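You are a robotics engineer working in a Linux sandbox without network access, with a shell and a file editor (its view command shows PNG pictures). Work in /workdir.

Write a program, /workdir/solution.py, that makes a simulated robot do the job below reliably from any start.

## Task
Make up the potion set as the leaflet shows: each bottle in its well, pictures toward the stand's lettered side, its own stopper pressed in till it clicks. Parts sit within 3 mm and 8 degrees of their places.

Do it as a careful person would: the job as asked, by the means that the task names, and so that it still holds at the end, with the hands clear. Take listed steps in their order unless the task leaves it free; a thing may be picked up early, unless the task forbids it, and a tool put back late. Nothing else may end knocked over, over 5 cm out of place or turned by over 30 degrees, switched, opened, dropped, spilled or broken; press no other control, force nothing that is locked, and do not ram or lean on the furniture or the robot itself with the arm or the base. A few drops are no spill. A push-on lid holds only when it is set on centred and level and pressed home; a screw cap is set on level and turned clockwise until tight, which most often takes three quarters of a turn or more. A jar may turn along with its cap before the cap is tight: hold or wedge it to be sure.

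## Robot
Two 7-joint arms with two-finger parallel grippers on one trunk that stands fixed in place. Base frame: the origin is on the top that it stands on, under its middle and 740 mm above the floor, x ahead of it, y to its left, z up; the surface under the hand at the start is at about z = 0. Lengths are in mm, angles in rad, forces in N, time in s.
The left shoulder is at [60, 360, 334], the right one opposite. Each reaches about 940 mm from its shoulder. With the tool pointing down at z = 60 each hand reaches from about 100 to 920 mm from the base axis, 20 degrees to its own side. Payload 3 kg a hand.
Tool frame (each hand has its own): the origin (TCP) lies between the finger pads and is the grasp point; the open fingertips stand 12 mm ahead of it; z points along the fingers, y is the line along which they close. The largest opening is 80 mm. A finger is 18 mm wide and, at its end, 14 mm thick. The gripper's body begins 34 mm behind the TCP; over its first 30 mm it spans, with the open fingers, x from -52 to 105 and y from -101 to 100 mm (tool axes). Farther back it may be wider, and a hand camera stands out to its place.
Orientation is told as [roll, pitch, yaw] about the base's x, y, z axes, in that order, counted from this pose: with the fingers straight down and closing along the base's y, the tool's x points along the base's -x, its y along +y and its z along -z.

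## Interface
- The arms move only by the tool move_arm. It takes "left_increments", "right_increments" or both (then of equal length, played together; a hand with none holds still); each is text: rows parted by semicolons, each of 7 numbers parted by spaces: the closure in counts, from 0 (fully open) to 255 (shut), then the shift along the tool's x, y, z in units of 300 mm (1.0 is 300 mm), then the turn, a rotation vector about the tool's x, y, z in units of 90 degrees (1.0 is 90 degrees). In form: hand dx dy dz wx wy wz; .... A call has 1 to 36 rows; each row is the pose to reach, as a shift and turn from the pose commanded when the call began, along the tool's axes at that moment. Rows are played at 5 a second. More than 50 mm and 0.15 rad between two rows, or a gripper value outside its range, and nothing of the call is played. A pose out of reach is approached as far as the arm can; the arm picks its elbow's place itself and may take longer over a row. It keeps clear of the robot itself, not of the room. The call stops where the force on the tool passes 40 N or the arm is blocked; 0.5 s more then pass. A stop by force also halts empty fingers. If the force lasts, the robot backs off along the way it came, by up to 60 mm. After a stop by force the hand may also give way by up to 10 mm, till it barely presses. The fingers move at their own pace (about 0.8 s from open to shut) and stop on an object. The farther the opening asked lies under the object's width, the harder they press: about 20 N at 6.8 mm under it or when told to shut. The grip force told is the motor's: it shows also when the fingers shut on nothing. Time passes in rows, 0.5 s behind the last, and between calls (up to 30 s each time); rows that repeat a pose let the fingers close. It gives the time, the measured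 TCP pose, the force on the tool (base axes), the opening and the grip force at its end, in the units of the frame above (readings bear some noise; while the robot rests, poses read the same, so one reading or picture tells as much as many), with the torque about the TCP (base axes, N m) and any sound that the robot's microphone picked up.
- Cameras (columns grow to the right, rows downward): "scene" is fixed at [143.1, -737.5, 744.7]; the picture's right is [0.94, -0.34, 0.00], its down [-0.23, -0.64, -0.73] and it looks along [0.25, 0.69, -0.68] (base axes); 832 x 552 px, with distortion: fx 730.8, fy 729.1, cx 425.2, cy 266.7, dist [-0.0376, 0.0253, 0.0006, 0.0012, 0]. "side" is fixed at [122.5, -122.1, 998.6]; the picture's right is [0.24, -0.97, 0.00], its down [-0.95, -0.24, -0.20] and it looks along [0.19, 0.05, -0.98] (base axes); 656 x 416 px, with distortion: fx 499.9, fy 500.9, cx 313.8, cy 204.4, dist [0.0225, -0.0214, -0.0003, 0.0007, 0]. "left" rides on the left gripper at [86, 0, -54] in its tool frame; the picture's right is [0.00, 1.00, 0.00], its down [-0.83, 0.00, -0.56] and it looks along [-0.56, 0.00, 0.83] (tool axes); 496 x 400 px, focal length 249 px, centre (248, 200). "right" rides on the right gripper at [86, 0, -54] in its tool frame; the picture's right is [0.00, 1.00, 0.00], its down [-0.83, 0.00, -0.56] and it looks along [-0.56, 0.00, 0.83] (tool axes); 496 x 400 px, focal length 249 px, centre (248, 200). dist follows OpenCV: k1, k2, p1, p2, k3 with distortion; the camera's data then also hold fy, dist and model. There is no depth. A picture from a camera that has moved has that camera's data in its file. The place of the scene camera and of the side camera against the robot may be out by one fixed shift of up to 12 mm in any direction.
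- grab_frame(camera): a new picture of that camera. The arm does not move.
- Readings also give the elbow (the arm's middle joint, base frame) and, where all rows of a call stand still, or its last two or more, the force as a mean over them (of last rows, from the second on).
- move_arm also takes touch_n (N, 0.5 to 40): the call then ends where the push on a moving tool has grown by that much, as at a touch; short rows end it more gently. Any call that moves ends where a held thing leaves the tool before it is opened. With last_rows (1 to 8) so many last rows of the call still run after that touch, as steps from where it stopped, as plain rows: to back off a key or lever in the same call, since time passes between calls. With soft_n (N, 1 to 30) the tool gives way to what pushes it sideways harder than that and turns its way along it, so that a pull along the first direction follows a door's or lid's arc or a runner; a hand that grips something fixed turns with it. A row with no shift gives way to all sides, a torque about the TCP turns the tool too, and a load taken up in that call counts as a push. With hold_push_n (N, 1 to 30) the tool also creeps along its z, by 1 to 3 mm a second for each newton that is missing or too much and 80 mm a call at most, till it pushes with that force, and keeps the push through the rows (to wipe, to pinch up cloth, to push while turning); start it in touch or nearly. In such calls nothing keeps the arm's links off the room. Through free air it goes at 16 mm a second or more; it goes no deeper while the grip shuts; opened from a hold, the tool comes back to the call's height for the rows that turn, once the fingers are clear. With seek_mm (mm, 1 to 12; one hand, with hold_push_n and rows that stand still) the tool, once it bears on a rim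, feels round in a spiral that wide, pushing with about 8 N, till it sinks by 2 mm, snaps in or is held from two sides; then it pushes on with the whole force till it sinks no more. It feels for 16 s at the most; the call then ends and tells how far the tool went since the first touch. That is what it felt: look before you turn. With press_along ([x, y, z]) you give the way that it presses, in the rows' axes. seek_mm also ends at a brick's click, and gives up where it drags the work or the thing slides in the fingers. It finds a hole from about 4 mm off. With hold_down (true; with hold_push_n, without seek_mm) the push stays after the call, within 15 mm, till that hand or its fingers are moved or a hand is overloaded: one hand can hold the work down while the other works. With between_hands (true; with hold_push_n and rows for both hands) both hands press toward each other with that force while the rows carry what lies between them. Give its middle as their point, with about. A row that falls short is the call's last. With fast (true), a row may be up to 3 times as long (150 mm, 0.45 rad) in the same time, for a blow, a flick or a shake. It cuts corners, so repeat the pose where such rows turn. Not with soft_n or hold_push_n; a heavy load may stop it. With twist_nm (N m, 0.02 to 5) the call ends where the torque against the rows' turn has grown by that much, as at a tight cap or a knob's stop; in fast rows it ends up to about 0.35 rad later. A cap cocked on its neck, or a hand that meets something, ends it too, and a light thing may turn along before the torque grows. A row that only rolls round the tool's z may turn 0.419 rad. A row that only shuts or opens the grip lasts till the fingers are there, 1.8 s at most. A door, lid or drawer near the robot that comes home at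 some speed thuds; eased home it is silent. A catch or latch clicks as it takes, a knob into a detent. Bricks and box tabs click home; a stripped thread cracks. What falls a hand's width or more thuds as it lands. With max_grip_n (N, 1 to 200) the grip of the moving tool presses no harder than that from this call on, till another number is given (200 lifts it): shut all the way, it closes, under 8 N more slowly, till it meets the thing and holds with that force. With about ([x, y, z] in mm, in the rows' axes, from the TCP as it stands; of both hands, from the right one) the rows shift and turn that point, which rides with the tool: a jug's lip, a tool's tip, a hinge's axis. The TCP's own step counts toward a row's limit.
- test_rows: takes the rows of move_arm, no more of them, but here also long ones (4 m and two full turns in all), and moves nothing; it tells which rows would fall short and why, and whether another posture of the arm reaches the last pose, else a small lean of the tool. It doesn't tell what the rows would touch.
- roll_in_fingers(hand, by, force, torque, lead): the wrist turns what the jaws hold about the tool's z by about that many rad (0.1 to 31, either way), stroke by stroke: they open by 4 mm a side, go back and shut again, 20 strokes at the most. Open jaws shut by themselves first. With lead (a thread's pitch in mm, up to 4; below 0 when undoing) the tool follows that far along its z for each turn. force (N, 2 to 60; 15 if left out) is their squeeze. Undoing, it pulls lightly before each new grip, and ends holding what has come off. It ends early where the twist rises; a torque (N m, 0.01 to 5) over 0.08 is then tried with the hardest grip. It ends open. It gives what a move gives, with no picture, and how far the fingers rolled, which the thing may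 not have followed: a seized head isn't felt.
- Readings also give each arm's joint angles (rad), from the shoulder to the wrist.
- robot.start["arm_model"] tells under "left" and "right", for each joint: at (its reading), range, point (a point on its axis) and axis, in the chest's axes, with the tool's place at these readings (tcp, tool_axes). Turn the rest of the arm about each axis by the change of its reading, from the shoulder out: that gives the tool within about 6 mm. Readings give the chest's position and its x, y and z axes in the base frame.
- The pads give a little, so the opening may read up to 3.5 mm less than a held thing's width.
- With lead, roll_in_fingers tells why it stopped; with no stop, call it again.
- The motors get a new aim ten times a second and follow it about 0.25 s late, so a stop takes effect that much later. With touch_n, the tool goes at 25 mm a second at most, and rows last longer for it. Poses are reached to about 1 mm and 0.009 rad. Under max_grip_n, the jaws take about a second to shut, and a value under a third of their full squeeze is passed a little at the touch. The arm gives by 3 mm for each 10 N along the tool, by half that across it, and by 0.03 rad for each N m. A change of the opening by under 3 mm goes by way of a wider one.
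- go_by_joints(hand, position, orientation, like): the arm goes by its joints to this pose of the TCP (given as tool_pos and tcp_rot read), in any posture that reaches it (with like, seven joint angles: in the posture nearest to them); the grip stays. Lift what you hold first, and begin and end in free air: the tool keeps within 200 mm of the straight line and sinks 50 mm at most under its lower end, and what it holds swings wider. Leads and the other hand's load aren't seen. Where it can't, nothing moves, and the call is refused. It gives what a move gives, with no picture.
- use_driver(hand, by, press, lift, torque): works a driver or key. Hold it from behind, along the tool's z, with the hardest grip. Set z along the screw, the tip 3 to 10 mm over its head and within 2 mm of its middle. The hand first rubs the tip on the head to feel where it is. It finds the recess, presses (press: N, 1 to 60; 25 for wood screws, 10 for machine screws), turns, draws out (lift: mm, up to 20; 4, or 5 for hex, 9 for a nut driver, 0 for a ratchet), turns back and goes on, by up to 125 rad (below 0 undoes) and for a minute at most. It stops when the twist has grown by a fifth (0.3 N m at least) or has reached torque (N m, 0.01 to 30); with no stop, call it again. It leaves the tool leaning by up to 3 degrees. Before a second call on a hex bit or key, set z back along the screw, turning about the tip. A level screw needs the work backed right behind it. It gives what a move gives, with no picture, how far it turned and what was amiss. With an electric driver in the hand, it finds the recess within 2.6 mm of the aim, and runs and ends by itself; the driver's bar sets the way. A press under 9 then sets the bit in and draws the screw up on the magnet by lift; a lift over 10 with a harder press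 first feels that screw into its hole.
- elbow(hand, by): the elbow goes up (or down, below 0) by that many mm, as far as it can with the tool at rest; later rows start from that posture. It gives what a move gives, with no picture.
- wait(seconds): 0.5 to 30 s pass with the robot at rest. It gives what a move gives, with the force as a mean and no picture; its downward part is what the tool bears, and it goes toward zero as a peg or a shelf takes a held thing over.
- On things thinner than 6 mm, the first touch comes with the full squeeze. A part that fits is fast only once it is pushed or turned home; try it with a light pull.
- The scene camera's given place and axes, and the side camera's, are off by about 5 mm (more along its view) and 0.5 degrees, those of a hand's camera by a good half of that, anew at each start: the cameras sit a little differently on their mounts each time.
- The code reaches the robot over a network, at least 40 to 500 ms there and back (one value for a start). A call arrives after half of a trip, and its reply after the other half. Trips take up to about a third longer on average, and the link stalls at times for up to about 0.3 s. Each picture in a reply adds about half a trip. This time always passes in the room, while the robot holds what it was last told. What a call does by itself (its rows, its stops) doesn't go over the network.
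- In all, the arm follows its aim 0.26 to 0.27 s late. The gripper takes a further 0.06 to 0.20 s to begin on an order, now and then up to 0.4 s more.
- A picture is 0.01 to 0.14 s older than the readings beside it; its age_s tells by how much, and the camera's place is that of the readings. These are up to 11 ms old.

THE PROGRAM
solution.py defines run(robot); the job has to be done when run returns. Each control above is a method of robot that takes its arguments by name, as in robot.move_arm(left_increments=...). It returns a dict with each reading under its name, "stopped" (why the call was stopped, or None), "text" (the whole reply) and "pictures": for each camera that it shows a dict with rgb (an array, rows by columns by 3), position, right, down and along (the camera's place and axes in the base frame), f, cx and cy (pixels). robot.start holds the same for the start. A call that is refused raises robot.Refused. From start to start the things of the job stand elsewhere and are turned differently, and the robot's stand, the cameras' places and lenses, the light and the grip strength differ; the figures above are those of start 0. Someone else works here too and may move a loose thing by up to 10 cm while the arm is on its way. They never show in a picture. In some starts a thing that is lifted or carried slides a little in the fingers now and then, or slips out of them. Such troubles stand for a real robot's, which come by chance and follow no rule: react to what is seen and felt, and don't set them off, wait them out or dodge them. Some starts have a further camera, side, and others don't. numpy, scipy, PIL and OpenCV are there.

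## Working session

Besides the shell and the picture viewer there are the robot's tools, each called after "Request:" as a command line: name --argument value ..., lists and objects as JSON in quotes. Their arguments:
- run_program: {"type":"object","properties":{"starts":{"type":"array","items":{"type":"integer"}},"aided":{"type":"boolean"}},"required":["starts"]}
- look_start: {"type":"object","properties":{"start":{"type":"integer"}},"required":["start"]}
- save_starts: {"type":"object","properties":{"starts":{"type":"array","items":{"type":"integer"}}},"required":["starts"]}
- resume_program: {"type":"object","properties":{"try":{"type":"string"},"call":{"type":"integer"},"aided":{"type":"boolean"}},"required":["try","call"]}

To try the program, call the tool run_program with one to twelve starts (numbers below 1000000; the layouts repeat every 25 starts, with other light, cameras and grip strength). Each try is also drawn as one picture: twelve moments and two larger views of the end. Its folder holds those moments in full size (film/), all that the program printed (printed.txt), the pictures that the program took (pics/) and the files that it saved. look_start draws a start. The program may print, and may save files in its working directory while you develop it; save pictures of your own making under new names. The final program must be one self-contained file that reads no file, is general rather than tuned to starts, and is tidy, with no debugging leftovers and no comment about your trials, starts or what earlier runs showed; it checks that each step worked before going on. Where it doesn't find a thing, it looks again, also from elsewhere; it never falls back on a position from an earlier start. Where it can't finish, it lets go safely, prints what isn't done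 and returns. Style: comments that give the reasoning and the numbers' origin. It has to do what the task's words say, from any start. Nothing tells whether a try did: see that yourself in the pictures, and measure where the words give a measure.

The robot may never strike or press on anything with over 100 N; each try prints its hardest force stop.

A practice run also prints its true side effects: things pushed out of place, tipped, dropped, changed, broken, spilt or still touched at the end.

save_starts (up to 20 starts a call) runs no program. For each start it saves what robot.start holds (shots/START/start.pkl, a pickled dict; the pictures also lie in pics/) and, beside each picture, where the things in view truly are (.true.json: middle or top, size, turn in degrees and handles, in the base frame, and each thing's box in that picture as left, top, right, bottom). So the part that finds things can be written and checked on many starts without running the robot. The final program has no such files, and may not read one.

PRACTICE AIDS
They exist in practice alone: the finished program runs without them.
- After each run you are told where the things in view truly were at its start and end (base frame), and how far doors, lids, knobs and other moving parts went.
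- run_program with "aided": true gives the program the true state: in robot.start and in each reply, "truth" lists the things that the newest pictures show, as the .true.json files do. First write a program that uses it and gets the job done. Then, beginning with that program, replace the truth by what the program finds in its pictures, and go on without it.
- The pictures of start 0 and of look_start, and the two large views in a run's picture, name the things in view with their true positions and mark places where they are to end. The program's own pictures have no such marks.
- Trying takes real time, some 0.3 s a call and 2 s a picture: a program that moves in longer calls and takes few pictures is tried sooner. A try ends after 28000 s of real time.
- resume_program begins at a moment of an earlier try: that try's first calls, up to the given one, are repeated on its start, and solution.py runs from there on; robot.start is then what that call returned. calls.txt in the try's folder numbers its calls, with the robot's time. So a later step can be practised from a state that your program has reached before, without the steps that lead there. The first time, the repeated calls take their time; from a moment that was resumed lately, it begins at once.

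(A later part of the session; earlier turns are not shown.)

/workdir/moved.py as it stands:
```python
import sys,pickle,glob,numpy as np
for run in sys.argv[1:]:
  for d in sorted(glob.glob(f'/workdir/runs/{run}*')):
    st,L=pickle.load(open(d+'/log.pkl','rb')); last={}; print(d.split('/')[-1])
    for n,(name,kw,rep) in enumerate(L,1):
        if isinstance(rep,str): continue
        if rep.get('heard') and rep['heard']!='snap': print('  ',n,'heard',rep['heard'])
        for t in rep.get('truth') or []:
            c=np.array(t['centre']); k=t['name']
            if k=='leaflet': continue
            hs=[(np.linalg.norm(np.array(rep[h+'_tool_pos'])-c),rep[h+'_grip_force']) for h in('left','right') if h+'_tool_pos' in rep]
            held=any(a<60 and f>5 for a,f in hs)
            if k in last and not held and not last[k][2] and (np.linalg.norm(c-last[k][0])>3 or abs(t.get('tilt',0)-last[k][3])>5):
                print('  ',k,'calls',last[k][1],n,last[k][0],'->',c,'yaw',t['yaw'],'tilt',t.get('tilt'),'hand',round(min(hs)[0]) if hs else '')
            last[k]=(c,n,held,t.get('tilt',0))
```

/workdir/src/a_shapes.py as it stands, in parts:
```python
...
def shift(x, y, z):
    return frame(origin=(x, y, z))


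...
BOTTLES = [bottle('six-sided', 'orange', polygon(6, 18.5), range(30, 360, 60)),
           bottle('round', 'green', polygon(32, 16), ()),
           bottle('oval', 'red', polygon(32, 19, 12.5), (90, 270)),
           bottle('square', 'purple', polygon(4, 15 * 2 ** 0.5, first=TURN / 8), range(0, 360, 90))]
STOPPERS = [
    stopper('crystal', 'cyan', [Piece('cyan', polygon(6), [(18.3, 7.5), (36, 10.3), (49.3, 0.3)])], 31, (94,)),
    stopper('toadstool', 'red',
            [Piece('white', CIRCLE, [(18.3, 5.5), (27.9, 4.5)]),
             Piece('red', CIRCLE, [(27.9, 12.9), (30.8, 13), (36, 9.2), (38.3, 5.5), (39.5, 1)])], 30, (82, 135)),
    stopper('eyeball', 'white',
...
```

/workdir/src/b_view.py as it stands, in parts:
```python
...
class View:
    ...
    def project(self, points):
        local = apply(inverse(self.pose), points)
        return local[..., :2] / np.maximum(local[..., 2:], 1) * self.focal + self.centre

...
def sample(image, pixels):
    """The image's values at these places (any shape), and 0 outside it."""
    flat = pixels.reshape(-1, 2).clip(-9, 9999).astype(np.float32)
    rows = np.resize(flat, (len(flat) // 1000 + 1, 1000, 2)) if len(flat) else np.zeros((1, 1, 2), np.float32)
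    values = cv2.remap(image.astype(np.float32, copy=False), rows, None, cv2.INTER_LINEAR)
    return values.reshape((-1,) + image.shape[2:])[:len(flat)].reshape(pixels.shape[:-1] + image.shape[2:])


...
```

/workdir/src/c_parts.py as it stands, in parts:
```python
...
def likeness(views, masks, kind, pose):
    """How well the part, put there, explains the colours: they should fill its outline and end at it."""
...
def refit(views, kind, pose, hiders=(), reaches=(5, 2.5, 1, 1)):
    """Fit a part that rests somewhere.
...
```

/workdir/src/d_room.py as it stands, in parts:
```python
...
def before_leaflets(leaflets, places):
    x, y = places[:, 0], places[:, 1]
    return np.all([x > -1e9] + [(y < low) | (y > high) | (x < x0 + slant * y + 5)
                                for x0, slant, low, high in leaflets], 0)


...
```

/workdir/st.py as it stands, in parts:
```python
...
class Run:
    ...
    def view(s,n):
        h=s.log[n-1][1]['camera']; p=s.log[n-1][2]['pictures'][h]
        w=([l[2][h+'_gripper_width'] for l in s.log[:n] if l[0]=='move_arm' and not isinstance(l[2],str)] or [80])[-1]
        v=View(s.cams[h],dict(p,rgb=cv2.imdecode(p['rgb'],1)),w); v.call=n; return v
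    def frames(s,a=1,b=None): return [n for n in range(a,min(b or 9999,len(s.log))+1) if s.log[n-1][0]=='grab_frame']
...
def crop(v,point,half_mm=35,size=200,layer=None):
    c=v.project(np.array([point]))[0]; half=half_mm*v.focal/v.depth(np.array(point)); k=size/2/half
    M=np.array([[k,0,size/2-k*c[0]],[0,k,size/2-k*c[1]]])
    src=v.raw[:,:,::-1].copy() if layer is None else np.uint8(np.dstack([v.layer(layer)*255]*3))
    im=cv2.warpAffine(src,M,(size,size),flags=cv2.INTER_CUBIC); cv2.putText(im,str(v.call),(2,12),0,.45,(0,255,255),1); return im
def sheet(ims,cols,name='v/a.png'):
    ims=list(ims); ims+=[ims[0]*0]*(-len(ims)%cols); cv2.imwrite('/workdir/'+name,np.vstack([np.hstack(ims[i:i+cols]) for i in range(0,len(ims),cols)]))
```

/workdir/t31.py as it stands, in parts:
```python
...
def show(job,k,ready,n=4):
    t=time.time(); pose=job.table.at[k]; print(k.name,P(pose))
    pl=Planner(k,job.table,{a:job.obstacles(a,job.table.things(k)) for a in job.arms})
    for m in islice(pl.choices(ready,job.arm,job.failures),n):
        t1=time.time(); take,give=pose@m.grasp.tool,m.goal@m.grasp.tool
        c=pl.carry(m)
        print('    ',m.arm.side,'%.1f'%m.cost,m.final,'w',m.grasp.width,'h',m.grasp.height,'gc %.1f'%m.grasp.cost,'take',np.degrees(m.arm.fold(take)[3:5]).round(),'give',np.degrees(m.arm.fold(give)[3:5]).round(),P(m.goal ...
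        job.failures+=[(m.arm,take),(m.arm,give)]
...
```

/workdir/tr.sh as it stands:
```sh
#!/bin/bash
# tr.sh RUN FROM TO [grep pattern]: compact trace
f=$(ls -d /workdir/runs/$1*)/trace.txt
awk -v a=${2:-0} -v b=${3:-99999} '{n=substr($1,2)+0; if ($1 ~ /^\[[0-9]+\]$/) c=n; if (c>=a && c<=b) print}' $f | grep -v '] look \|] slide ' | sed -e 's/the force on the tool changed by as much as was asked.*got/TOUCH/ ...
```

```bash
cd /workdir && cat > t47.py <<'E'
exec(open('t31.py').read().split("if __name__")[0])
r=Run('023_start5'); print(sorted(r.states))
for c,k in ((110,1),(215,2),(400,3)):
    job=r.job(c); print(job.call); show(job,BOTTLES[k],True,2)
for c,k in ((523,0),(550,1),(580,2),(603,3)):
    job=r.job(c); print(job.call); show(job,STOPPERS[k],True,2)
E
python3 t47.py
```

```text
[74, 109, 174, 219, 292, 352, 397, 487, 522, 546, 574, 598]
109
round bottle [173. -80.  -0.] yaw -0 tilt 0
     left 2.4 True w 32 h 41 gc 0.0 take [-104.   -0.] give [-187.    0.] [272. -75.   4.] yaw -71 tilt 0 carry 21 3.5 s + 0.2
     left 2.9 True w 32 h 41 gc 0.2 take [61. 10.] give [-22.  10.] [272. -75.   4.] yaw -71 tilt 0 carry 21 0.0 s + 0.2
174
oval bottle [ 285. -355.   -0.] yaw 28 tilt 0
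     left 0.8 True w 25 h 41 gc 0.0 take [-79.  -0.] give [-187.    0.] [ 290. -127.    4.] yaw -71 tilt 0 carry 25 1.9 s + 0.2
     left 1.0 True w 25 h 41 gc 0.2 take [101.  10.] give [-7. 10.] [ 290. -127.    4.] yaw -71 tilt 0 carry 25 0.0 s + 0.2
397
square bottle [366.  84.  -0.] yaw -1 tilt 0
     left 1.8 True w 30 h 41 gc 0.4 take [-139.  -20.] give [-185.  -20.] [ 310. -174.    4.] yaw -70 tilt 0 carry 22 3.0 s + 0.3
     left 2.2 True w 30 h 41 gc 0.8 take [41. 20.] give [-5. 20.] [ 310. -174.    4.] yaw -70 tilt 0 carry 22 0.0 s + 0.3
522
crystal stopper [ 381. -135.   -0.] yaw -4 tilt 0
     left 3.1 True w 21 h 16 gc 0.1 take [-98. -10.] give [-97. -10.] [251. -22.  65.] yaw -10 tilt 0 carry 13 5.4 s + 0.2
     left 3.7 True w 20 h 16 gc 0.8 take [52. 20.] give [53. 20.] [251. -22.  65.] yaw -10 tilt 0 carry 13 0.0 s + 0.2
546
toadstool stopper [388. -47.  -0.] yaw -0 tilt 0
     left 1.5 True w 26 h 30 gc 0.6 take [-159.  -10.] give [-157.  -10.] [271. -75.  65.] yaw -12 tilt 0 carry 11 10.8 s + 0.2
     left 1.6 True w 26 h 30 gc 0.7 take [21. 10.] give [23. 10.] [271. -75.  65.] yaw -12 tilt 0 carry 11 0.1 s + 0.3
574
eyeball stopper [158.  32.  -0.] yaw -0 tilt 0
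     left 3.8 True w 23 h 28.4 gc 0.7 take [43. 10.] give [23. 10.] [ 289. -127.   65.] yaw -11 tilt 0 carry 18 8.1 s + 0.3
     left 3.9 True w 23 h 28.4 gc 1.5 take [-32. -30.] give [-127.  -30.] [ 289. -127.   65.] yaw -86 tilt 0 carry 25 0.0 s + 0.4
598
pumpkin stopper [318. 124.   0.] yaw 0 tilt 0
     left 1.8 True w 25 h 26 gc 0.9 take [-182.  -20.] give [-156.  -20.] [ 308. -180.   65.] yaw 4 tilt 0 carry 22 11.5 s + 0.4
     left 2.2 True w 25 h 26 gc 0.7 take [-17.  10.] give [ 9. 10.] [ 308. -180.   65.] yaw 4 tilt 0 carry 22 0.0 s + 0.3
```

Request:
run_program --starts '[111,112,113,114,115,117]' --aided true

```text
start 111: the program ran to its end; ended at 1813 s after 1171 calls; force stops 0; side effects: none; picture: runs/024_start111/film.png
truly, at the start (base frame, mm): potion stand middle [436.0, -158.0, 10.0], turned 90.0 degrees; round potion bottle middle [376.0, -1.0, 35.0], turned -99.0 degrees; square potion bottle middle [235.0, 159.0, 35.0], turned 158.0 degrees; six-sided potion bottle middle [344.0, -279.0, 35.0], turned -79.0 degrees; oval potion bottle middle [340.0, -59.0, 35.0], turned 159.0 degrees; toadstool stopper middle [294.0, -179.0, 20.0], turned 21.0 degrees; pumpkin stopper middle [246.0, 99.0, 21.0], turned 34.0 degrees; crystal stopper middle [347.0, -148.0, 25.0], turned 122.0 degrees; eyeball stopper middle [466.0, 54.0, 20.0], turned 166.0 degrees; leaflet middle [637.0, -178.0, 133.0], turned -83.0 degrees; ghost shade middle [396.0, 253.0, 48.0], turned -100.0 degrees; leaflet middle [645.0, 383.0, 133.0], turned -90.0 degrees; night light base middle [361.0, 383.0, 15.0], turned -90.0 degrees; witch hat middle [281.0, 268.0, 23.0], turned -90.0 degrees
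truly, at the end (base frame, mm): potion stand middle [504.0, -222.0, 10.0], turned 84.0 degrees; round potion bottle middle [500.0, -251.0, 39.0], turned 80.0 degrees; square potion bottle middle [513.0, -139.0, 39.0], turned 84.0 degrees; six-sided potion bottle middle [494.0, -307.0, 39.0], turned 84.0 degrees; oval potion bottle middle [506.0, -195.0, 39.0], turned 85.0 degrees; toadstool stopper middle [500.0, -251.0, 85.0], turned -35.0 degrees; pumpkin stopper middle [513.0, -139.0, 86.0], turned 28.0 degrees; crystal stopper middle [494.0, -307.0, 90.0], turned 115.0 degrees; eyeball stopper middle [467.0, 54.0, 20.0], turned 165.0 degrees
Setback: the stand is not where it was.
Setback: the oval bottle slipped from the fingers.
Setback: the stand is not where it was.
Setback: the oval bottle slipped from the fingers.
Setback: there is no place to look from.
Setback: the eyeball stopper is not to be seen.
Setback: the eyeball stopper is not to be seen.
Setback: there is no way to take the eyeball stopper.
Setback: the eyeball stopper is not where it was.
Setback: the eyeball stopper is not where it was.
Setback: there is no place to look from.
Setback: the right arm stopped: stopped in row 33 (right hand): the arm was blocked; the commanded pose is now the measured one.
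Setback: the right arm stopped: stopped in row 2 (right hand): the arm was blocked (hand on something outside); the commanded pose is now the measured one.
Setback: the right arm stopped: stopped in row 2 (right hand): the arm was blocked; the commanded pose is now the measured one.
Setback: the right arm stopped: stopped in row 3 (right hand): the arm was blocked; the commanded pose is now the measured one.
Setback: the right arm stopped: stopped in row 2 (right hand): the arm was blocked; the commanded pose is now the measured one.
Setback: the right arm stopped: stopped in row 2 (right hand): the arm was blocked; the commanded pose is now the measured one.
Setback: the right arm stopped: stopped in row 3 (right hand): the arm was blocked; the commanded pose is now the measured one.
Setback: the right arm stopped: stopped in row 3 (right hand): the arm was blocked; the commanded pose is now the measured one.
Setback: the right arm stopped: stopped in row 2 (right hand): the arm was blocked; the commanded pose is now the measured one.
Not in place: eyeball stopper.
calls 1171 real 1703 s

start 112: the program ran to its end; ended at 647 s after 341 calls; force stops 0; side effects: none; picture: runs/024_start112/film.png
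truly, at the start (base frame, mm): potion stand middle [425.0, -215.0, 10.0], turned -79.0 degrees; round potion bottle middle [436.0, 97.0, 35.0], turned 10.0 degrees; square potion bottle middle [495.0, 89.0, 35.0], turned 162.0 degrees; six-sided potion bottle middle [330.0, -29.0, 35.0], turned 80.0 degrees; oval potion bottle middle [143.0, -42.0, 35.0], turned -47.0 degrees; toadstool stopper middle [336.0, -192.0, 20.0], turned -108.0 degrees; pumpkin stopper middle [368.0, 168.0, 21.0], turned -90.0 degrees; crystal stopper middle [266.0, -7.0, 25.0], turned -44.0 degrees; eyeball stopper middle [237.0, 78.0, 20.0], turned 14.0 degrees; leaflet middle [662.0, -135.0, 133.0], turned -85.0 degrees; ghost shade middle [396.0, 253.0, 48.0], turned -100.0 degrees; leaflet middle [645.0, 383.0, 133.0], turned -90.0 degrees; witch hat middle [281.0, 268.0, 23.0], turned -90.0 degrees; night light base middle [361.0, 383.0, 15.0], turned -90.0 degrees
truly, at the end (base frame, mm): potion stand middle [424.0, -217.0, 10.0], turned -79.0 degrees; round potion bottle middle [419.0, -189.0, 39.0], turned -82.0 degrees; square potion bottle middle [441.0, -299.0, 39.0], turned -79.0 degrees; six-sided potion bottle middle [408.0, -134.0, 39.0], turned -79.0 degrees; oval potion bottle middle [430.0, -244.0, 39.0], turned -78.0 degrees; toadstool stopper middle [419.0, -189.0, 85.0], turned -52.0 degrees; pumpkin stopper middle [441.0, -299.0, 86.0], turned -152.0 degrees; crystal stopper middle [408.0, -134.0, 90.0], turned -49.0 degrees; eyeball stopper middle [430.0, -244.0, 85.0], turned 27.0 degrees
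The potion set is made up.
calls 341 real 681 s

start 113: the program ran to its end; ended at 651 s after 384 calls; force stops 0; side effects: none; picture: runs/024_start113/film.png
truly, at the start (base frame, mm): potion stand middle [318.0, -345.0, 10.0], turned 168.0 degrees; round potion bottle middle [297.0, 126.0, 35.0], turned 129.0 degrees; square potion bottle middle [356.0, -153.0, 35.0], turned -125.0 degrees; six-sided potion bottle middle [421.0, -24.0, 35.0], turned -78.0 degrees; oval potion bottle middle [319.0, 10.0, 35.0], turned 110.0 degrees; toadstool stopper middle [116.0, -163.0, 20.0], turned -91.0 degrees; pumpkin stopper middle [357.0, -251.0, 21.0], turned 27.0 degrees; crystal stopper middle [226.0, -74.0, 25.0], turned -36.0 degrees; eyeball stopper middle [212.0, 160.0, 20.0], turned -145.0 degrees; leaflet middle [633.0, -64.0, 133.0], turned -97.0 degrees; ghost shade middle [396.0, 253.0, 48.0], turned -100.0 degrees; leaflet middle [645.0, 383.0, 133.0], turned -90.0 degrees
truly, at the end (base frame, mm): potion stand middle [319.0, -347.0, 10.0], turned 169.0 degrees; round potion bottle middle [346.0, -353.0, 39.0], turned 171.0 degrees; square potion bottle middle [237.0, -331.0, 39.0], turned 169.0 degrees; six-sided potion bottle middle [401.0, -364.0, 39.0], turned 169.0 degrees; oval potion bottle middle [291.0, -342.0, 39.0], turned 169.0 degrees; toadstool stopper middle [346.0, -353.0, 85.0], turned 33.0 degrees; pumpkin stopper middle [237.0, -331.0, 86.0], turned -1.0 degrees; crystal stopper middle [401.0, -364.0, 90.0], turned -60.0 degrees; eyeball stopper middle [291.0, -342.0, 85.0], turned -12.0 degrees
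Setback: the round bottle slipped from the fingers.
The potion set is made up.
calls 384 real 727 s

start 114: the program ran to its end; ended at 731 s after 432 calls; force stops 0; side effects: none; picture: runs/024_start114/film.png
truly, at the start (base frame, mm): potion stand middle [404.0, -169.0, 10.0], turned -117.0 degrees; round potion bottle middle [516.0, 181.0, 35.0], turned 67.0 degrees; square potion bottle middle [370.0, -9.0, 35.0], turned -164.0 degrees; six-sided potion bottle middle [195.0, -162.0, 35.0], turned 67.0 degrees; oval potion bottle middle [245.0, 32.0, 35.0], turned 151.0 degrees; toadstool stopper middle [250.0, 96.0, 20.0], turned -27.0 degrees; pumpkin stopper middle [237.0, -330.0, 21.0], turned 51.0 degrees; crystal stopper middle [301.0, -5.0, 25.0], turned 50.0 degrees; eyeball stopper middle [132.0, 82.0, 20.0], turned 42.0 degrees; leaflet middle [664.0, -47.0, 133.0], turned -91.0 degrees
truly, at the end (base frame, mm): potion stand middle [404.0, -169.0, 10.0], turned -116.0 degrees; round potion bottle middle [417.0, -144.0, 39.0], turned -117.0 degrees; square potion bottle middle [367.0, -245.0, 39.0], turned -116.0 degrees; six-sided potion bottle middle [441.0, -94.0, 39.0], turned -117.0 degrees; oval potion bottle middle [392.0, -195.0, 39.0], turned -116.0 degrees; toadstool stopper middle [417.0, -144.0, 85.0], turned 9.0 degrees; pumpkin stopper middle [367.0, -245.0, 86.0], turned 10.0 degrees; crystal stopper middle [441.0, -94.0, 90.0], turned 34.0 degrees; eyeball stopper middle [392.0, -195.0, 85.0], turned -14.0 degrees
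Setback: the oval bottle met nothing where it should sit.
Setback: the toadstool stopper is not where it was.
The potion set is made up.
calls 432 real 758 s

start 115: the program ran to its end; ended at 803 s after 471 calls; force stops 0; side effects: none; picture: runs/024_start115/film.png
truly, at the start (base frame, mm): potion stand middle [415.0, -22.0, 10.0], turned -77.0 degrees; round potion bottle middle [229.0, -20.0, 35.0], turned 13.0 degrees; square potion bottle middle [322.0, 102.0, 35.0], turned 93.0 degrees; six-sided potion bottle middle [146.0, -53.0, 35.0], turned 95.0 degrees; oval potion bottle middle [292.0, -150.0, 35.0], turned 0.0 degrees; toadstool stopper middle [322.0, -324.0, 20.0], turned 158.0 degrees; pumpkin stopper middle [379.0, -269.0, 21.0], turned 134.0 degrees; crystal stopper middle [338.0, -223.0, 25.0], turned -97.0 degrees; eyeball stopper middle [145.0, -126.0, 20.0], turned 124.0 degrees; leaflet middle [645.0, 283.0, 133.0], turned -90.0 degrees; ghost shade middle [396.0, 153.0, 48.0], turned -100.0 degrees; leaflet middle [673.0, -309.0, 133.0], turned -91.0 degrees; night light base middle [361.0, 283.0, 15.0], turned -90.0 degrees; witch hat middle [281.0, 168.0, 23.0], turned -90.0 degrees
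truly, at the end (base frame, mm): potion stand middle [430.0, -16.0, 10.0], turned -83.0 degrees; round potion bottle middle [426.0, 12.0, 39.0], turned -83.0 degrees; square potion bottle middle [441.0, -100.0, 39.0], turned -82.0 degrees; six-sided potion bottle middle [419.0, 67.0, 39.0], turned -83.0 degrees; oval potion bottle middle [433.0, -45.0, 39.0], turned -82.0 degrees; toadstool stopper middle [426.0, 12.0, 85.0], turned -162.0 degrees; pumpkin stopper middle [441.0, -100.0, 86.0], turned 140.0 degrees; crystal stopper middle [419.0, 67.0, 90.0], turned -85.0 degrees; eyeball stopper middle [433.0, -45.0, 85.0], turned 131.0 degrees
Setback: the square bottle is not down in its well.
Setback: the fingers met something on the way to the square bottle.
Setback: the stand is not where it was.
Setback: the toadstool stopper is not where it was.
The potion set is made up.
calls 471 real 850 s

start 117: the program ran to its end; ended at 2616 s after 1431 calls; force stops 2, the hardest at 45 N; side effects: none; picture: runs/024_start117/film.png
truly, at the start (base frame, mm): potion stand middle [368.0, -78.0, 10.0], turned 20.0 degrees; round potion bottle middle [234.0, 33.0, 35.0], turned 156.0 degrees; square potion bottle middle [111.0, -150.0, 35.0], turned -173.0 degrees; six-sided potion bottle middle [355.0, 78.0, 35.0], turned 62.0 degrees; oval potion bottle middle [334.0, 193.0, 35.0], turned 16.0 degrees; toadstool stopper middle [92.0, 56.0, 20.0], turned 79.0 degrees; pumpkin stopper middle [388.0, -211.0, 21.0], turned -138.0 degrees; crystal stopper middle [325.0, -270.0, 25.0], turned -96.0 degrees; eyeball stopper middle [41.0, -145.0, 20.0], turned -122.0 degrees; leaflet middle [606.0, -123.0, 133.0], turned -91.0 degrees;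 leaflet middle [595.0, 433.0, 133.0], turned -90.0 degrees; ghost shade middle [346.0, 303.0, 48.0], turned -100.0 degrees
truly, at the end (base frame, mm): potion stand middle [369.0, -75.0, 10.0], turned 18.0 degrees; round potion bottle middle [342.0, -83.0, 39.0], turned 20.0 degrees; square potion bottle middle [449.0, -48.0, 39.0], turned 18.0 degrees; six-sided potion bottle middle [290.0, -101.0, 39.0], turned 18.0 degrees; oval potion bottle middle [396.0, -66.0, 39.0], turned 20.0 degrees; toadstool stopper middle [342.0, -83.0, 85.0], turned 83.0 degrees; pumpkin stopper middle [449.0, -48.0, 86.0], turned -136.0 degrees; crystal stopper middle [290.0, -101.0, 90.0], turned -101.0 degrees; eyeball stopper middle [396.0, -66.0, 85.0], turned -113.0 degrees
Setback: the square bottle slipped from the fingers.
Setback: the eyeball stopper is not where it was.
Setback: the eyeball stopper is not to be seen.
Setback: the eyeball stopper is not where it was.
Setback: the right arm stopped: stopped in row 27 (right hand): the force on the tool passed its limit at 45 N (the readings are from after the stop); the commanded pose is now the measured one.
Setback: the eyeball stopper is not to be seen.
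Setback: the right arm stopped: stopped in row 23 (right hand): the force on the tool passed its limit at 40 N (the readings are from after the stop); the commanded pose is now the measured one.
Setback: the eyeball stopper is not where it was.
Setback: there is no place to look from.
Setback: the eyeball stopper is not to be seen.
Setback: the right arm stopped: stopped in row 27 (right hand): the arm was blocked; the commanded pose is now the measured one.
Setback: the left arm stopped: stopped in row 1 (left hand): the arm was blocked (arm near the robot's body); the commanded pose is now the measured one.
Setback: the eyeball stopper is not to be seen.
The potion set is made up.
calls 1431 real 2157 s
```

```bash
cd /workdir && python3 moved.py 024_start111 | head -40; W=170 ./tr.sh 024_start111 0 9999 'bring|approach|SETB|>> survey' 
```

```text
024_start111
   potion stand calls 209 210 [ 436. -159.   10.] -> [ 463. -165.   10.] yaw 76.0 tilt 0 hand 83
   round potion bottle calls 209 210 [ 436. -187.   39.] -> [ 457. -193.   39.] yaw 72.0 tilt 0 hand 78
   six-sided potion bottle calls 209 210 [ 436. -243.   39.] -> [ 443. -247.   39.] yaw 76.0 tilt 0 hand 124
   oval potion bottle calls 318 319 [363. 101.  55.] -> [410. 100.  13.] yaw 157.0 tilt 90 hand 147
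   potion stand calls 455 456 [ 464. -165.   10.] -> [ 504. -221.   10.] yaw 84.0 tilt 0 hand 113
   round potion bottle calls 455 456 [ 457. -193.   39.] -> [ 500. -250.   39.] yaw 80.0 tilt 0 hand 122
   six-sided potion bottle calls 455 456 [ 443. -247.   39.] -> [ 494. -305.   39.] yaw 84.0 tilt 0 hand 173
   oval potion bottle calls 523 524 [388.  48.  55.] -> [395. -14.  13.] yaw -160.0 tilt 90 hand 104
[6] >> survey
[74] == bring six-sided bottle {'aside': False}
[81] approach six-sided bottle left cost 1.2 final True width 32 height 41 lean 0 goal [ 435.45 -242.73 4. ] yaw 89.7 tilt 0.0
[118] == bring six-sided bottle {'aside': False}
[133] approach six-sided bottle left cost 0.6 final True width 32 height 41 lean 0 goal [ 435.52 -242.83 4. ] yaw 89.6 tilt 0.0
[160] == bring round bottle {'aside': False}
[167] approach round bottle left cost 4.2 final True width 32 height 41 lean 0 goal [ 436.36 -187.18 4. ] yaw 89.8 tilt 0.0
[194] == bring oval bottle {'aside': False}
[197] approach oval bottle left cost 1.6 final True width 25 height 41 lean -20 goal [ 436.4 -131.37 4. ] yaw 90.1 tilt 0.0
[211] SETBACK the stand is not where it was
[220] >> survey
[258] == bring oval bottle {'aside': False}
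[277] approach oval bottle right cost 6.3 final False width 25 height 41 lean -40 goal [360. 100. 0.] yaw -30.0 tilt 0.0
[303] == bring oval bottle {'aside': False}
[306] approach oval bottle right cost 4.8 final True width 21 height 68 lean 10 goal [ 469.61 -138.6 4. ] yaw 76.1 tilt 0.0
[319] SETBACK the oval bottle slipped from the fingers
[320] >> survey
[358] == bring oval bottle {'aside': False}
[377] approach oval bottle left cost 36.8 final False width 48.0 height 25 lean 83 goal [387.5 48.35 12.49] yaw -30.0 tilt 90.0
[411] == bring oval bottle {'aside': False}
[414] approach oval bottle left cost 21.7 final False width 38 height 41 lean 70 goal [390. 50. 0.] yaw -30.0 tilt 0.0
[440] == bring oval bottle {'aside': False}
[443] approach oval bottle left cost 4.4 final True width 25 height 41 lean 0 goal [ 469.59 -138.7 4. ] yaw 75.9 tilt 0.0
[457] SETBACK the stand is not where it was
[466] >> survey
[504] == bring oval bottle {'aside': False}
[511] approach oval bottle right cost 5.0 final True width 20 height 68 lean -10 goal [ 506.13 -194.31 4. ] yaw 83.7 tilt 0.0
[524] SETBACK the oval bottle slipped from the fingers
[525] >> survey
[563] == bring oval bottle {'aside': False}
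[586] approach oval bottle left cost 18.8 final False width 20 height 68 lean 70 goal [380. 20. 0.] yaw 150.0 tilt 0.0
[614] == bring square bottle {'aside': False}
[631] approach square bottle right cost 2.7 final True width 30 height 41 lean -20 goal [ 512.26 -138.69 4. ] yaw 83.6 tilt 0.0
[658] == bring crystal stopper {'aside': False}
[661] approach crystal stopper right cost 3.1 final True width 21 height 16 lean 10 goal [ 494.7 -306.53 65. ] yaw 24.1 tilt 0.0
[683] == bring toadstool stopper {'aside': False}
[692] approach toadstool stopper left cost 2.0 final True width 26 height 30 lean -10 goal [ 500.18 -250.63 65. ] yaw -56.3 tilt 0.0
[714] >> survey
[752] == bring pumpkin stopper {'aside': False}
[755] approach pumpkin stopper right cost 1.4 final True width 25 height 26 lean -10 goal [ 512.25 -138.73 65. ] yaw -6.2 tilt 0.0
[777] == bring oval bottle {'aside': False}
[780] approach oval bottle right cost 6.3 final True width 20 height 68 lean 0 goal [ 506. -194.47 4. ] yaw 83.7 tilt 0.0
[807] == bring eyeball stopper {'aside': False}
[819] SETBACK there is no place to look from
[820] >> survey
[858] SETBACK the eyeball stopper is not to be seen
[859] >> survey
[897] SETBACK the eyeball stopper is not to be seen
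[898] >> survey
[936] == bring eyeball stopper {'aside': False}
[976] SETBACK there is no way to take the eyeball stopper
[977] >> survey
[1019] == bring eyeball stopper {'aside': False}
[1062] approach eyeball stopper right cost 3.7 final True width 23 height 28.4 lean -10 goal [ 506.35 -195.54 65. ] yaw 25.4 tilt 0.0
[1063] SETBACK the eyeball stopper is not where it was
[1064] == bring eyeball stopper {'aside': False}
[1109] approach eyeball stopper right cost 24.6 final True width 23 height 28.4 lean 70 goal [ 506.35 -195.54 65. ] yaw -4.6 tilt 0.0
[1110] SETBACK the eyeball stopper is not where it was
[1111] == bring eyeball stopper {'aside': False}
[1131] SETBACK there is no place to look from
[1132] >> survey
[1135] SETBACK the right arm stopped: stopped in row 33 (right hand): the arm was blocked; the commanded pose is now the measured one
[1136] >> survey
[1139] SETBACK the right arm stopped: stopped in row 2 (right hand): the arm was blocked (hand on something outside); the commanded pose is now the measured one
[1140] >> survey
[1143] SETBACK the right arm stopped: stopped in row 2 (right hand): the arm was blocked; the commanded pose is now the measured one
[1144] >> survey
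[1147] SETBACK the right arm stopped: stopped in row 3 (right hand): the arm was blocked; the commanded pose is now the measured one
[1148] >> survey
[1151] SETBACK the right arm stopped: stopped in row 2 (right hand): the arm was blocked; the commanded pose is now the measured one
[1152] >> survey
[1155] SETBACK the right arm stopped: stopped in row 2 (right hand): the arm was blocked; the commanded pose is now the measured one
[1156] >> survey
[1159] SETBACK the right arm stopped: stopped in row 3 (right hand): the arm was blocked; the commanded pose is now the measured one
[1160] >> survey
[1163] SETBACK the right arm stopped: stopped in row 3 (right hand): the arm was blocked; the commanded pose is now the measured one
[1164] >> survey
[1167] SETBACK the right arm stopped: stopped in row 2 (right hand): the arm was blocked; the commanded pose is now the measured one
[1171] SETBACK the right arm stopped: stopped in row 3 (right hand): the arm was blocked; the commanded pose is now the measured one
```

View /workdir/runs/024_start111/film.png

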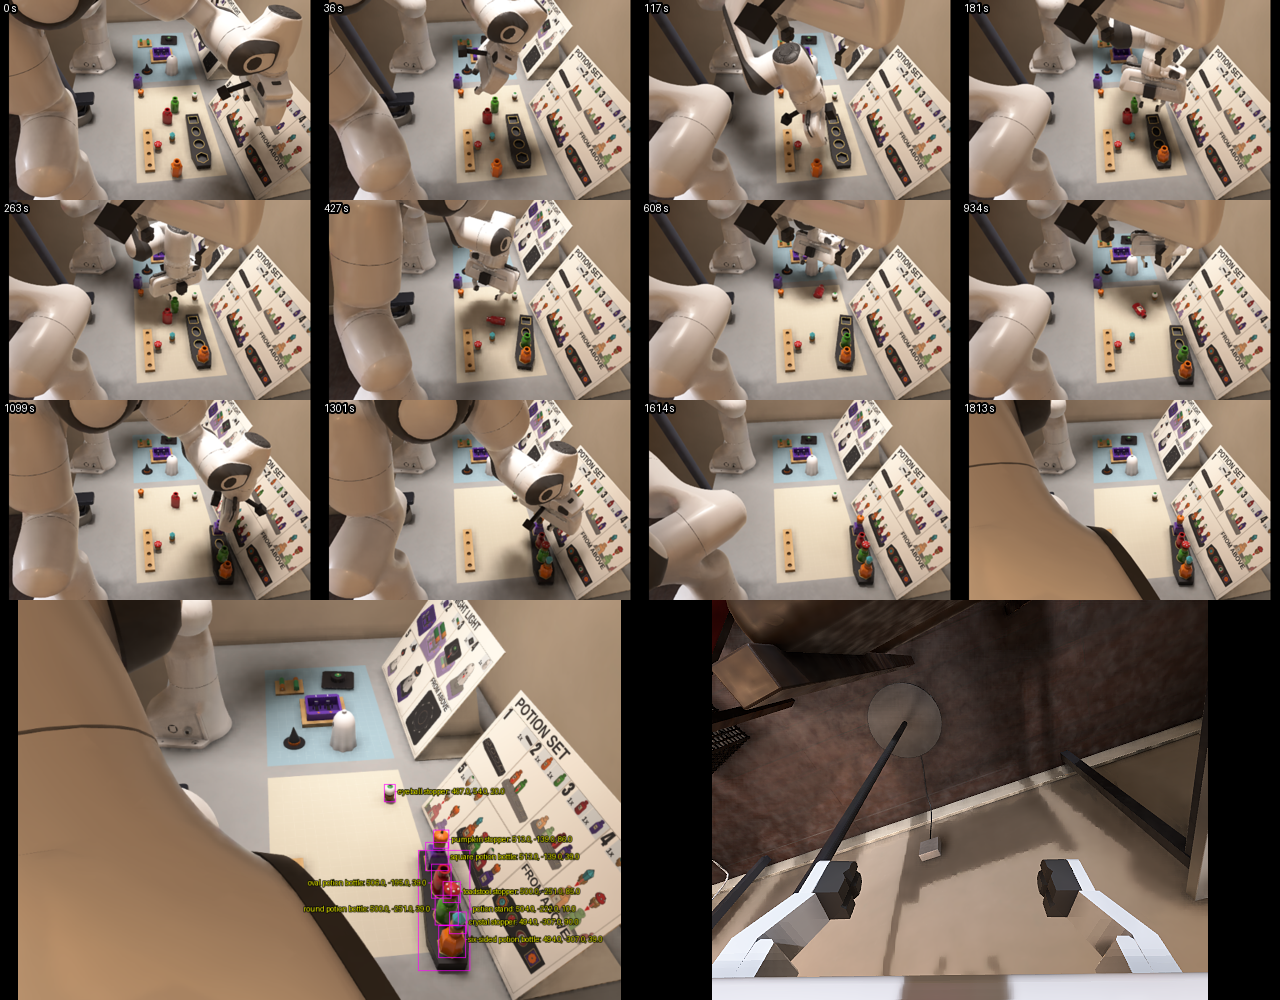

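```bash
cd /workdir && W=150 ./tr.sh 024_start111 0 1135 'search_p.* eyeball|>> survey|>> find eye' | head -70; W=260 ./tr.sh 024_start111 1120 1140 'move|joints|SETB'
```

```text
[6] >> survey
[74] search_part eyeball stopper [ 275.24 -199.42 10.02] yaw -143.5 tilt 87.6 score 0.07
[220] >> survey
[258] search_part eyeball stopper [ 192.69 -503.66 10.51] yaw -155.6 tilt 88.0 score 0.08
[320] >> survey
[358] search_part eyeball stopper [ 189.87 -497.72 10.55] yaw -137.3 tilt 88.1 score 0.08
[466] >> survey
[504] search_part eyeball stopper [ 189.93 -496.51 10.61] yaw -136.0 tilt 88.2 score 0.08
[525] >> survey
[563] search_part eyeball stopper [ 182.4 -489.17 10.54] yaw -114.5 tilt 88.0 score 0.09
[714] >> survey
[752] search_part eyeball stopper [ 191.04 -610.15 10.48] yaw -98.8 tilt 88.0 score 0.25
[807] >> find eyeball stopper
[815] search_part eyeball stopper [ 116.93 -626.19 10.48] yaw 102.8 tilt 88.0 score 0.06
[815] search_propped eyeball stopper [ 102. -516.52 102.2 ] yaw 67.1 tilt 82.9 score 0.20
[819] search_part eyeball stopper [ 52.36 -530.75 10.63] yaw 145.7 tilt 88.0 score 0.04
[819] search_propped eyeball stopper [ 86.58 -476.97 87.19] yaw -60.1 tilt 112.2 score 0.13
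[820] >> survey
[858] search_part eyeball stopper [ 191.7 -500.46 10.47] yaw -144.5 tilt 88.0 score 0.09
[859] >> survey
[897] search_part eyeball stopper [ 189.13 -496.33 10.58] yaw -133.9 tilt 88.1 score 0.08
[898] >> survey
[936] search_part eyeball stopper [ 188.16 -596.3 10.15] yaw -92.4 tilt 87.7 score 0.16
[936] >> find eyeball stopper
[954] search_part eyeball stopper [ 112.36 -601.02 10.48] yaw 115.6 tilt 88.0 score 0.11
[954] search_propped eyeball stopper [ 82.25 -556.26 63. ] yaw 180.0 tilt 90.0 score 0.19
[962] search_part eyeball stopper [ -52.34 -494.5 10.48] yaw -150.0 tilt 88.0 score 0.20
[962] search_propped eyeball stopper [ -50.14 -449.92 132.16] yaw -36.8 tilt 137.8 score 0.37
[972] search_part eyeball stopper [ -49.31 -547.3 10.48] yaw 161.5 tilt 88.0 score 0.14
[972] search_propped eyeball stopper [-179.83 -432.08 79.43] yaw 17.2 tilt 159.3 score 0.24
[976] search_part eyeball stopper [ -61.58 -526.58 10.69] yaw 3.2 tilt 88.1 score 0.03
[976] search_propped eyeball stopper [-286.73 -388.86 56.52] yaw 36.3 tilt 167.4 score 0.28
[977] >> survey
[1019] search_part eyeball stopper [ 192.14 -604.55 10.4 ] yaw -100.0 tilt 87.9 score 0.23
[1019] >> find eyeball stopper
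[1033] search_part eyeball stopper [ 114.57 -511.93 10.56] yaw 81.6 tilt 88.0 score 0.11
[1033] search_propped eyeball stopper [ 104.64 -522.23 110. ] yaw 180.0 tilt 90.0 score 0.20
[1041] search_part eyeball stopper [ 20.66 -527.81 10.42] yaw 120.0 tilt 88.0 score 0.05
[1041] search_propped eyeball stopper [ -35.01 -620.7 132.36] yaw -152.7 tilt 78.5 score 0.49
[1045] search_part eyeball stopper [ 54.68 -603.21 10.48] yaw 139.9 tilt 88.0 score 0.08
[1045] search_propped eyeball stopper [-174.17 -598.71 83.15] yaw -145.4 tilt 74.5 score 0.17
[1053] search_part eyeball stopper None score 0.00
[1053] search_propped eyeball stopper [-303.44 -576.33 67.36] yaw -139.9 tilt 78.5 score 0.49
[1064] >> find eyeball stopper
[1078] search_part eyeball stopper None score 0.00
[1078] search_propped eyeball stopper [-289.6 -699.3 82.98] yaw 136.9 tilt 129.5 score 0.08
[1090] search_part eyeball stopper None score 0.00
[1090] search_propped eyeball stopper None score 0.00
[1102] search_part eyeball stopper None score 0.00
[1102] search_propped eyeball stopper [-439.88 -674.96 97.97] yaw -0.0 tilt 114.3 score 0.22
[1106] search_part eyeball stopper None score 0.00
[1106] search_propped eyeball stopper [-437.94 -550.97 82.55] yaw 142.9 tilt 74.2 score 0.41
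[1111] >> find eyeball stopper
[1119] search_part eyeball stopper None score 0.00
[1119] search_propped eyeball stopper [-568.03 -491.37 101.5 ] yaw -0.0 tilt 120.0 score 0.29
[1123] search_part eyeball stopper None score 0.00
[1123] search_propped eyeball stopper [-582.19 -586.22 104.14] yaw 94.3 tilt 137.6 score 0.20
[1127] search_part eyeball stopper None score 0.00
[1127] search_propped eyeball stopper [-694.37 -551.32 119.34] yaw 29.3 tilt 121.5 score 0.16
[1131] search_part eyeball stopper None score 0.00
[1131] search_propped eyeball stopper [-816.16 -536.17 78.38] yaw -178.6 tilt 58.8 score 0.24
[1132] >> survey
[1122] move right 13 {} t 1768.6 [-601.9, -522.1, 197.3] [0.0, 0.124, -1.224] F [0.0, 0.0, -0.1] w 33.2 0.1 
[1126] move right 13 {} t 1775.6 [-596.8, -658.1, 190.4] [-0.002, -0.365, 0.089] F [0.1, 1.5, -0.5] w 33.2 0.0 
[1130] move right 10 {} t 1782.3 [-705.5, -598.2, 214.1] [0.0, 0.121, -0.693] F [0.4, 0.6, -0.6] w 33.2 0.1 
[1131] SETBACK there is no place to look from
[1132] move right 1 {} t 1785.7 [-705.5, -598.2, 214.0] [0.0, 0.121, -0.693] F [0.3, -0.1, -0.4] w 33.2 0.1 
[1135] move right 36 {} t 1793.2 [229.9, -880.7, 272.4] [0.007, 0.059, -0.325] F [0.6, 0.8, 0.7] w 79.8 0.1 ['the right wrist leant on something, up to 30 N', 'stops so far: 1', 'stopped in row 33 (right hand): the arm was blocked; the commanded pose is now th
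[1135] SETBACK the right arm stopped: stopped in row 33 (right hand): the arm was blocked; the commanded pose is now the measured one
[1136] move right 1 {} t 1794.1 [229.5, -880.3, 272.5] [0.007, 0.061, -0.325] F [0.0, 0.1, 0.0] w 79.8 0.1 ['the right wrist leant on something, up to 6 N', 'stops so far: 1']
[1139] move right 21 {} t 1795.4 [230.8, -877.1, 271.5] [0.012, 0.063, -0.331] F [0.2, -0.1, -0.7] w 79.8 0.1 ['the right wrist leant on something, up to 29 N', 'stops so far: 2', 'stopped in row 2 (right hand): the arm was blocked (hand on something outside);
[1139] SETBACK the right arm stopped: stopped in row 2 (right hand): the arm was blocked (hand on something outside); the commanded pose is now the measured one
[1140] move right 1 {} t 1796.2 [230.7, -877.1, 271.5] [0.012, 0.063, -0.331] F [0.8, -0.2, -0.3] w 79.8 0.1 ['the right wrist leant on something, up to 8 N', 'stops so far: 2']
```

```bash
cd /workdir && python3 moved.py 024_start117 | head -20;  W=150 ./tr.sh 024_start117 0 9999 'bring|approach|SETB|>> survey|search_part eyeball' | cut -c1-135 | head -120
```

```text
024_start117
   square potion bottle calls 237 238 [ 112. -150.   55.] -> [  50. -148.   15.] yaw 3.0 tilt 90 hand 159
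   eyeball stopper calls 237 238 [  41. -145.   20.] -> [ -17. -154.   10.] yaw -150.0 tilt 89 hand 199
[6] >> survey
[74] search_part eyeball stopper [ 41.91 -145.29 -0. ] yaw 0.0 tilt 0.0 score 0.42
[74] == bring six-sided bottle {'aside': False}
[77] approach six-sided bottle left cost 0.6 final True width 32 height 41 lean 0 goal [ 289.33 -106.1 4. ] yaw 19.9 tilt 0.0
[104] == bring round bottle {'aside': False}
[107] approach round bottle left cost 3.0 final True width 32 height 41 lean 20 goal [341.67 -86.75 4. ] yaw 19.9 tilt 0.0
[148] == bring round bottle {'aside': False}
[167] approach round bottle left cost 2.0 final True width 32 height 41 lean -30 goal [343.33 -87.19 4. ] yaw 19.8 tilt 0.0
[196] == bring oval bottle {'aside': False}
[199] approach oval bottle left cost 5.1 final True width 20 height 68 lean -20 goal [395.75 -65.94 4. ] yaw 18.7 tilt 0.0
[222] == bring square bottle {'aside': False}
[225] approach square bottle left cost 4.4 final True width 30 height 41 lean 10 goal [449.69 -46.78 4. ] yaw 18.6 tilt 0.0
[238] SETBACK the square bottle slipped from the fingers
[239] >> survey
[277] search_part eyeball stopper [ 382.2 -204.11 10.76] yaw -50.6 tilt 88.0 score 0.11
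[277] == bring square bottle {'aside': False}
[310] approach square bottle left cost 24.7 final False width 32.0 height 25 lean 69 goal [197.5 28.35 15.01] yaw -30.0 tilt 90.0
[344] == bring square bottle {'aside': False}
[351] approach square bottle left cost 8.9 final False width 30 height 41 lean -40 goal [210. 120. 0.] yaw 120.0 tilt 0.0
[379] == bring square bottle {'aside': False}
[388] approach square bottle right cost 3.0 final True width 30 height 41 lean 10 goal [449.88 -48.59 4. ] yaw 18.1 tilt 0.0
[415] == bring crystal stopper {'aside': False}
[424] approach crystal stopper left cost 2.3 final True width 21 height 16 lean 0 goal [ 291.75 -102.21 65. ] yaw -10.7 tilt 0.0
[446] == bring toadstool stopper {'aside': False}
[455] approach toadstool stopper right cost 3.7 final True width 26 height 30 lean -30 goal [344.05 -82.94 65. ] yaw 4.5 tilt 0.0
[477] == bring eyeball stopper {'aside': False}
[485] search_part eyeball stopper [ 401.84 -213.42 10.55] yaw 171.8 tilt 88.0 score 0.12
[489] search_part eyeball stopper [ 390.65 -211.27 38.37] yaw -7.3 tilt 167.8 score 0.13
[493] search_part eyeball stopper [ 388.23 -222.33 10.39] yaw 85.7 tilt 88.0 score 0.08
[497] search_part eyeball stopper [ 391.33 -199.8 10.81] yaw -100.0 tilt 88.3 score 0.07
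[501] search_part eyeball stopper [ 211.69 -193.29 10.02] yaw -102.7 tilt 87.6 score 0.29
[514] approach eyeball stopper left cost 27.5 final False width 23 height 28.4 lean -80 goal [298.38 40. 10.48] yaw -165.4 tilt 88.0
[515] SETBACK the eyeball stopper is not where it was
[516] == bring eyeball stopper {'aside': False}
[524] search_part eyeball stopper [ 215.02 -152.45 10.4 ] yaw -175.5 tilt 88.0 score 0.10
[528] search_part eyeball stopper [ 213.59 -159.67 35.68] yaw -53.4 tilt 148.0 score 0.12
[532] search_part eyeball stopper [ 207.43 -196.69 10.19] yaw -90.5 tilt 87.8 score 0.12
[536] search_part eyeball stopper [ 208.41 -104.6 9.36] yaw 3.9 tilt 86.9 score 0.15
[540] search_part eyeball stopper [ 206.73 -145.17 10.43] yaw 5.6 tilt 87.8 score 0.15
[540] SETBACK the eyeball stopper is not to be seen
[541] >> survey
[579] search_part eyeball stopper [ 163.7 -484.83 10.47] yaw 180.0 tilt 88.0 score 0.14
[579] == bring eyeball stopper {'aside': False}
[594] search_part eyeball stopper [ 57.81 -549.6 10.48] yaw -142.9 tilt 88.0 score 0.14
[604] search_part eyeball stopper [ 53.9 -552.21 10.48] yaw -172.9 tilt 88.0 score 0.08
[612] search_part eyeball stopper [ 43.94 -585.4 10.48] yaw -18.5 tilt 88.0 score 0.07
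[615] approach eyeball stopper right cost 6.6 final True width 23 height 28.4 lean -60 goal [396.26 -67.16 65. ] yaw 124.9 tilt 0.0
[616] SETBACK the eyeball stopper is not where it was
[617] == bring eyeball stopper {'aside': False}
[625] search_part eyeball stopper [ -52.85 -505.74 10.5 ] yaw 1.2 tilt 88.0 score 0.10
[629] search_part eyeball stopper None score 0.00
[637] search_part eyeball stopper None score 0.00
[645] search_part eyeball stopper [ -0.12 -604.08 10.44] yaw 24.6 tilt 88.0 score 0.16
[668] SETBACK the right arm stopped: stopped in row 27 (right hand): the force on the tool passed its limit at 45 N (the readings are f
[669] >> survey
[707] search_part eyeball stopper [ 159.48 -466.44 10.42] yaw -149.3 tilt 87.9 score 0.14
[707] == bring eyeball stopper {'aside': False}
[721] search_part eyeball stopper [ 68.69 -564.57 10.48] yaw -155.7 tilt 88.0 score 0.14
[725] search_part eyeball stopper [ 117.65 -589.98 10.47] yaw 147.8 tilt 88.0 score 0.13
[729] search_part eyeball stopper [ 58.73 -593.96 10.56] yaw 150.7 tilt 88.0 score 0.08
[737] search_part eyeball stopper [ 44.01 -541.33 10.44] yaw 71.6 tilt 88.0 score 0.08
[741] search_part eyeball stopper [ 59.13 -567.42 10.39] yaw 69.3 tilt 88.0 score 0.09
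[741] SETBACK the eyeball stopper is not to be seen
[742] >> survey
[784] search_part eyeball stopper [ 166.84 -521.75 10.39] yaw -174.6 tilt 88.0 score 0.19
[784] == bring eyeball stopper {'aside': False}
[802] search_part eyeball stopper [ 63.38 -580. 10.48] yaw 180.0 tilt 88.0 score 0.13
[806] search_part eyeball stopper [ 44.78 -560.84 10.45] yaw 154.5 tilt 88.0 score 0.11
[810] search_part eyeball stopper [ 43.83 -562.63 10.42] yaw 150.5 tilt 88.0 score 0.08
[817] SETBACK the right arm stopped: stopped in row 23 (right hand): the force on the tool passed its limit at 40 N (the readings are f
[818] >> survey
[856] search_part eyeball stopper [ 162.28 -468.52 10.35] yaw -151.9 tilt 87.9 score 0.14
[856] == bring eyeball stopper {'aside': False}
[878] search_part eyeball stopper [ 65.75 -555.23 10.48] yaw -142.9 tilt 88.0 score 0.13
[888] search_part eyeball stopper [ 75.02 -566.35 10.48] yaw -168.5 tilt 88.0 score 0.08
[892] search_part eyeball stopper [ 62. -554.62 10.48] yaw -90.0 tilt 88.0 score 0.07
[898] approach eyeball stopper right cost 29.0 final False width 23 height 28.4 lean -80 goal [234.58 35.81 10.46] yaw 69.3 tilt 88.0
[899] SETBACK the eyeball stopper is not where it was
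[900] == bring eyeball stopper {'aside': False}
[912] search_part eyeball stopper [ -47.78 -573.6 10.48] yaw -7.1 tilt 88.0 score 0.10
[920] search_part eyeball stopper [ -17.75 -546.1 10.48] yaw 12.8 tilt 88.0 score 0.11
[928] search_part eyeball stopper [ 56.94 -508.66 10.42] yaw 29.2 tilt 88.0 score 0.13
[928] SETBACK there is no place to look from
[929] >> survey
[967] search_part eyeball stopper [ 393.93 -201.61 10.64] yaw -115.1 tilt 88.0 score 0.13
[967] == bring pumpkin stopper {'aside': False}
[970] approach pumpkin stopper left cost 2.9 final True width 25 height 26 lean 0 goal [449.63 -48.8 65. ] yaw 2.8 tilt 0.0
[992] == bring eyeball stopper {'aside': False}
[1000] search_part eyeball stopper [ 407.1 -111.84 10.34] yaw 108.9 tilt 87.9 score 0.11
[1004] search_part eyeball stopper [ 216.96 -165.95 10.46] yaw 144.2 tilt 88.0 score 0.21
[1008] search_part eyeball stopper [ 216.73 -157.63 9.86] yaw 153.8 tilt 87.4 score 0.22
[1014] search_part eyeball stopper [208.4 -62.83 10.43] yaw 108.5 tilt 87.9 score 0.20
[1018] search_part eyeball stopper [ 214.43 -185.66 10.64] yaw -172.2 tilt 88.4 score 0.15
[1018] SETBACK the eyeball stopper is not to be seen
[1019] >> survey
[1061] search_part eyeball stopper [ 166.83 -522.93 10.31] yaw -176.7 tilt 87.9 score 0.19
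[1061] == bring eyeball stopper {'aside': False}
[1073] search_part eyeball stopper [ 41.38 -566. 10.48] yaw 180.0 tilt 88.0 score 0.13
[1077] search_part eyeball stopper [ 57.85 -564.91 10.5 ] yaw 163.3 tilt 88.0 score 0.09
[1085] search_part eyeball stopper [ 46.33 -538.01 10.59] yaw 150.1 tilt 88.1 score 0.10
[1089] search_part eyeball stopper None score 0.00
[1096] SETBACK the right arm stopped: stopped in row 27 (right hand): the arm was blocked; the commanded pose is now the measured one
[1097] >> survey
[1135] search_part eyeball stopper [ -3.85 -160.67 10.76] yaw -177.2 tilt 88.3 score 0.30
[1135] == bring eyeball stopper {'aside': False}
[1155] search_part eyeball stopper [ -7.24 -171.08 10.33] yaw 117.0 tilt 88.3 score 0.43
[1167] search_part eyeball stopper [ -7.49 -171.2 10.17] yaw 118.6 tilt 88.6 score 0.49
[1171] search_part eyeball stopper [ -7.46 -171.16 10.18] yaw 118.7 tilt 88.7 score 0.54
[1192] approach eyeball stopper right cost 37.4 final False width 40.0 height 28.4 lean -30 goal [224.19 25.42 10.48] yaw 120.8 tilt 88
[1220] search_part eyeball stopper [202.85 -70.1 10.37] yaw -93.5 tilt 87.9 score 0.32
[1224] search_part eyeball stopper [ 201.53 -171.67 10.48] yaw -92.6 tilt 88.0 score 0.51
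[1234] search_part eyeball stopper [215.85 -99.15 11.24] yaw 162.2 tilt 88.9 score 0.20
[1238] search_part eyeball stopper [217.29 12.29 10.42] yaw 110.9 tilt 88.2 score 0.18
[1242] search_part eyeball stopper [210.43 11.99 9.6 ] yaw 87.9 tilt 86.9 score 0.29
[1242] == bring eyeball stopper {'aside': False}
[1245] SETBACK the left arm stopped: stopped in row 1 (left hand): the arm was blocked (arm near the robot's body); the commanded pose 
[1246] >> survey
[1288] search_part eyeball stopper [210.38 12.43 9.4 ] yaw 81.0 tilt 87.3 score 0.41
[1288] == bring eyeball stopper {'aside': False}
[1296] search_part eyeball stopper [ 209.14 -113.95 10.52] yaw -112.4 tilt 87.9 score 0.40
```

```bash
cd /workdir && cat > t48.py <<'E'
exec(open('/workdir/st.py').read())
r=Run('024_start111'); fr=r.frames(1,74); print(fr, r.states[74]['leaflets'])
P=np.array([466,54,24.]); ims=[]
V=[r.view(n) for n in fr]; V=[v for v in V if sample(v.clear,v.project(P[None]))[0]>.5]
for L in (None,'white','green','cork'): ims+=[crop(v,P,40,150,L) for v in V]
sheet(ims,len(V))
print(before_leaflets(r.states[74]['leaflets'],P[None]))
k=STOPPERS[2]; print(likeness(V,[v.clear for v in V],k,shift(466,54,0)), refit(V,k,shift(466,54,0))[1])
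E
python3 t48.py
```

```text
[10, 14, 18, 22, 32, 36, 40, 44, 48, 52, 56, 66, 70, 74] [(np.float64(530.6700989731415), np.float64(-0.08713735150559711), np.float64(-426.3439271998), np.float64(83.73886582529255)), (np.float64(539.6184191909516), np.float64(0.006154489006969808), np.float64(-3.440190534984822), np.float64(668.8626713349684))]
[ True]
0.03814762500589868 0.6889483404947945
```

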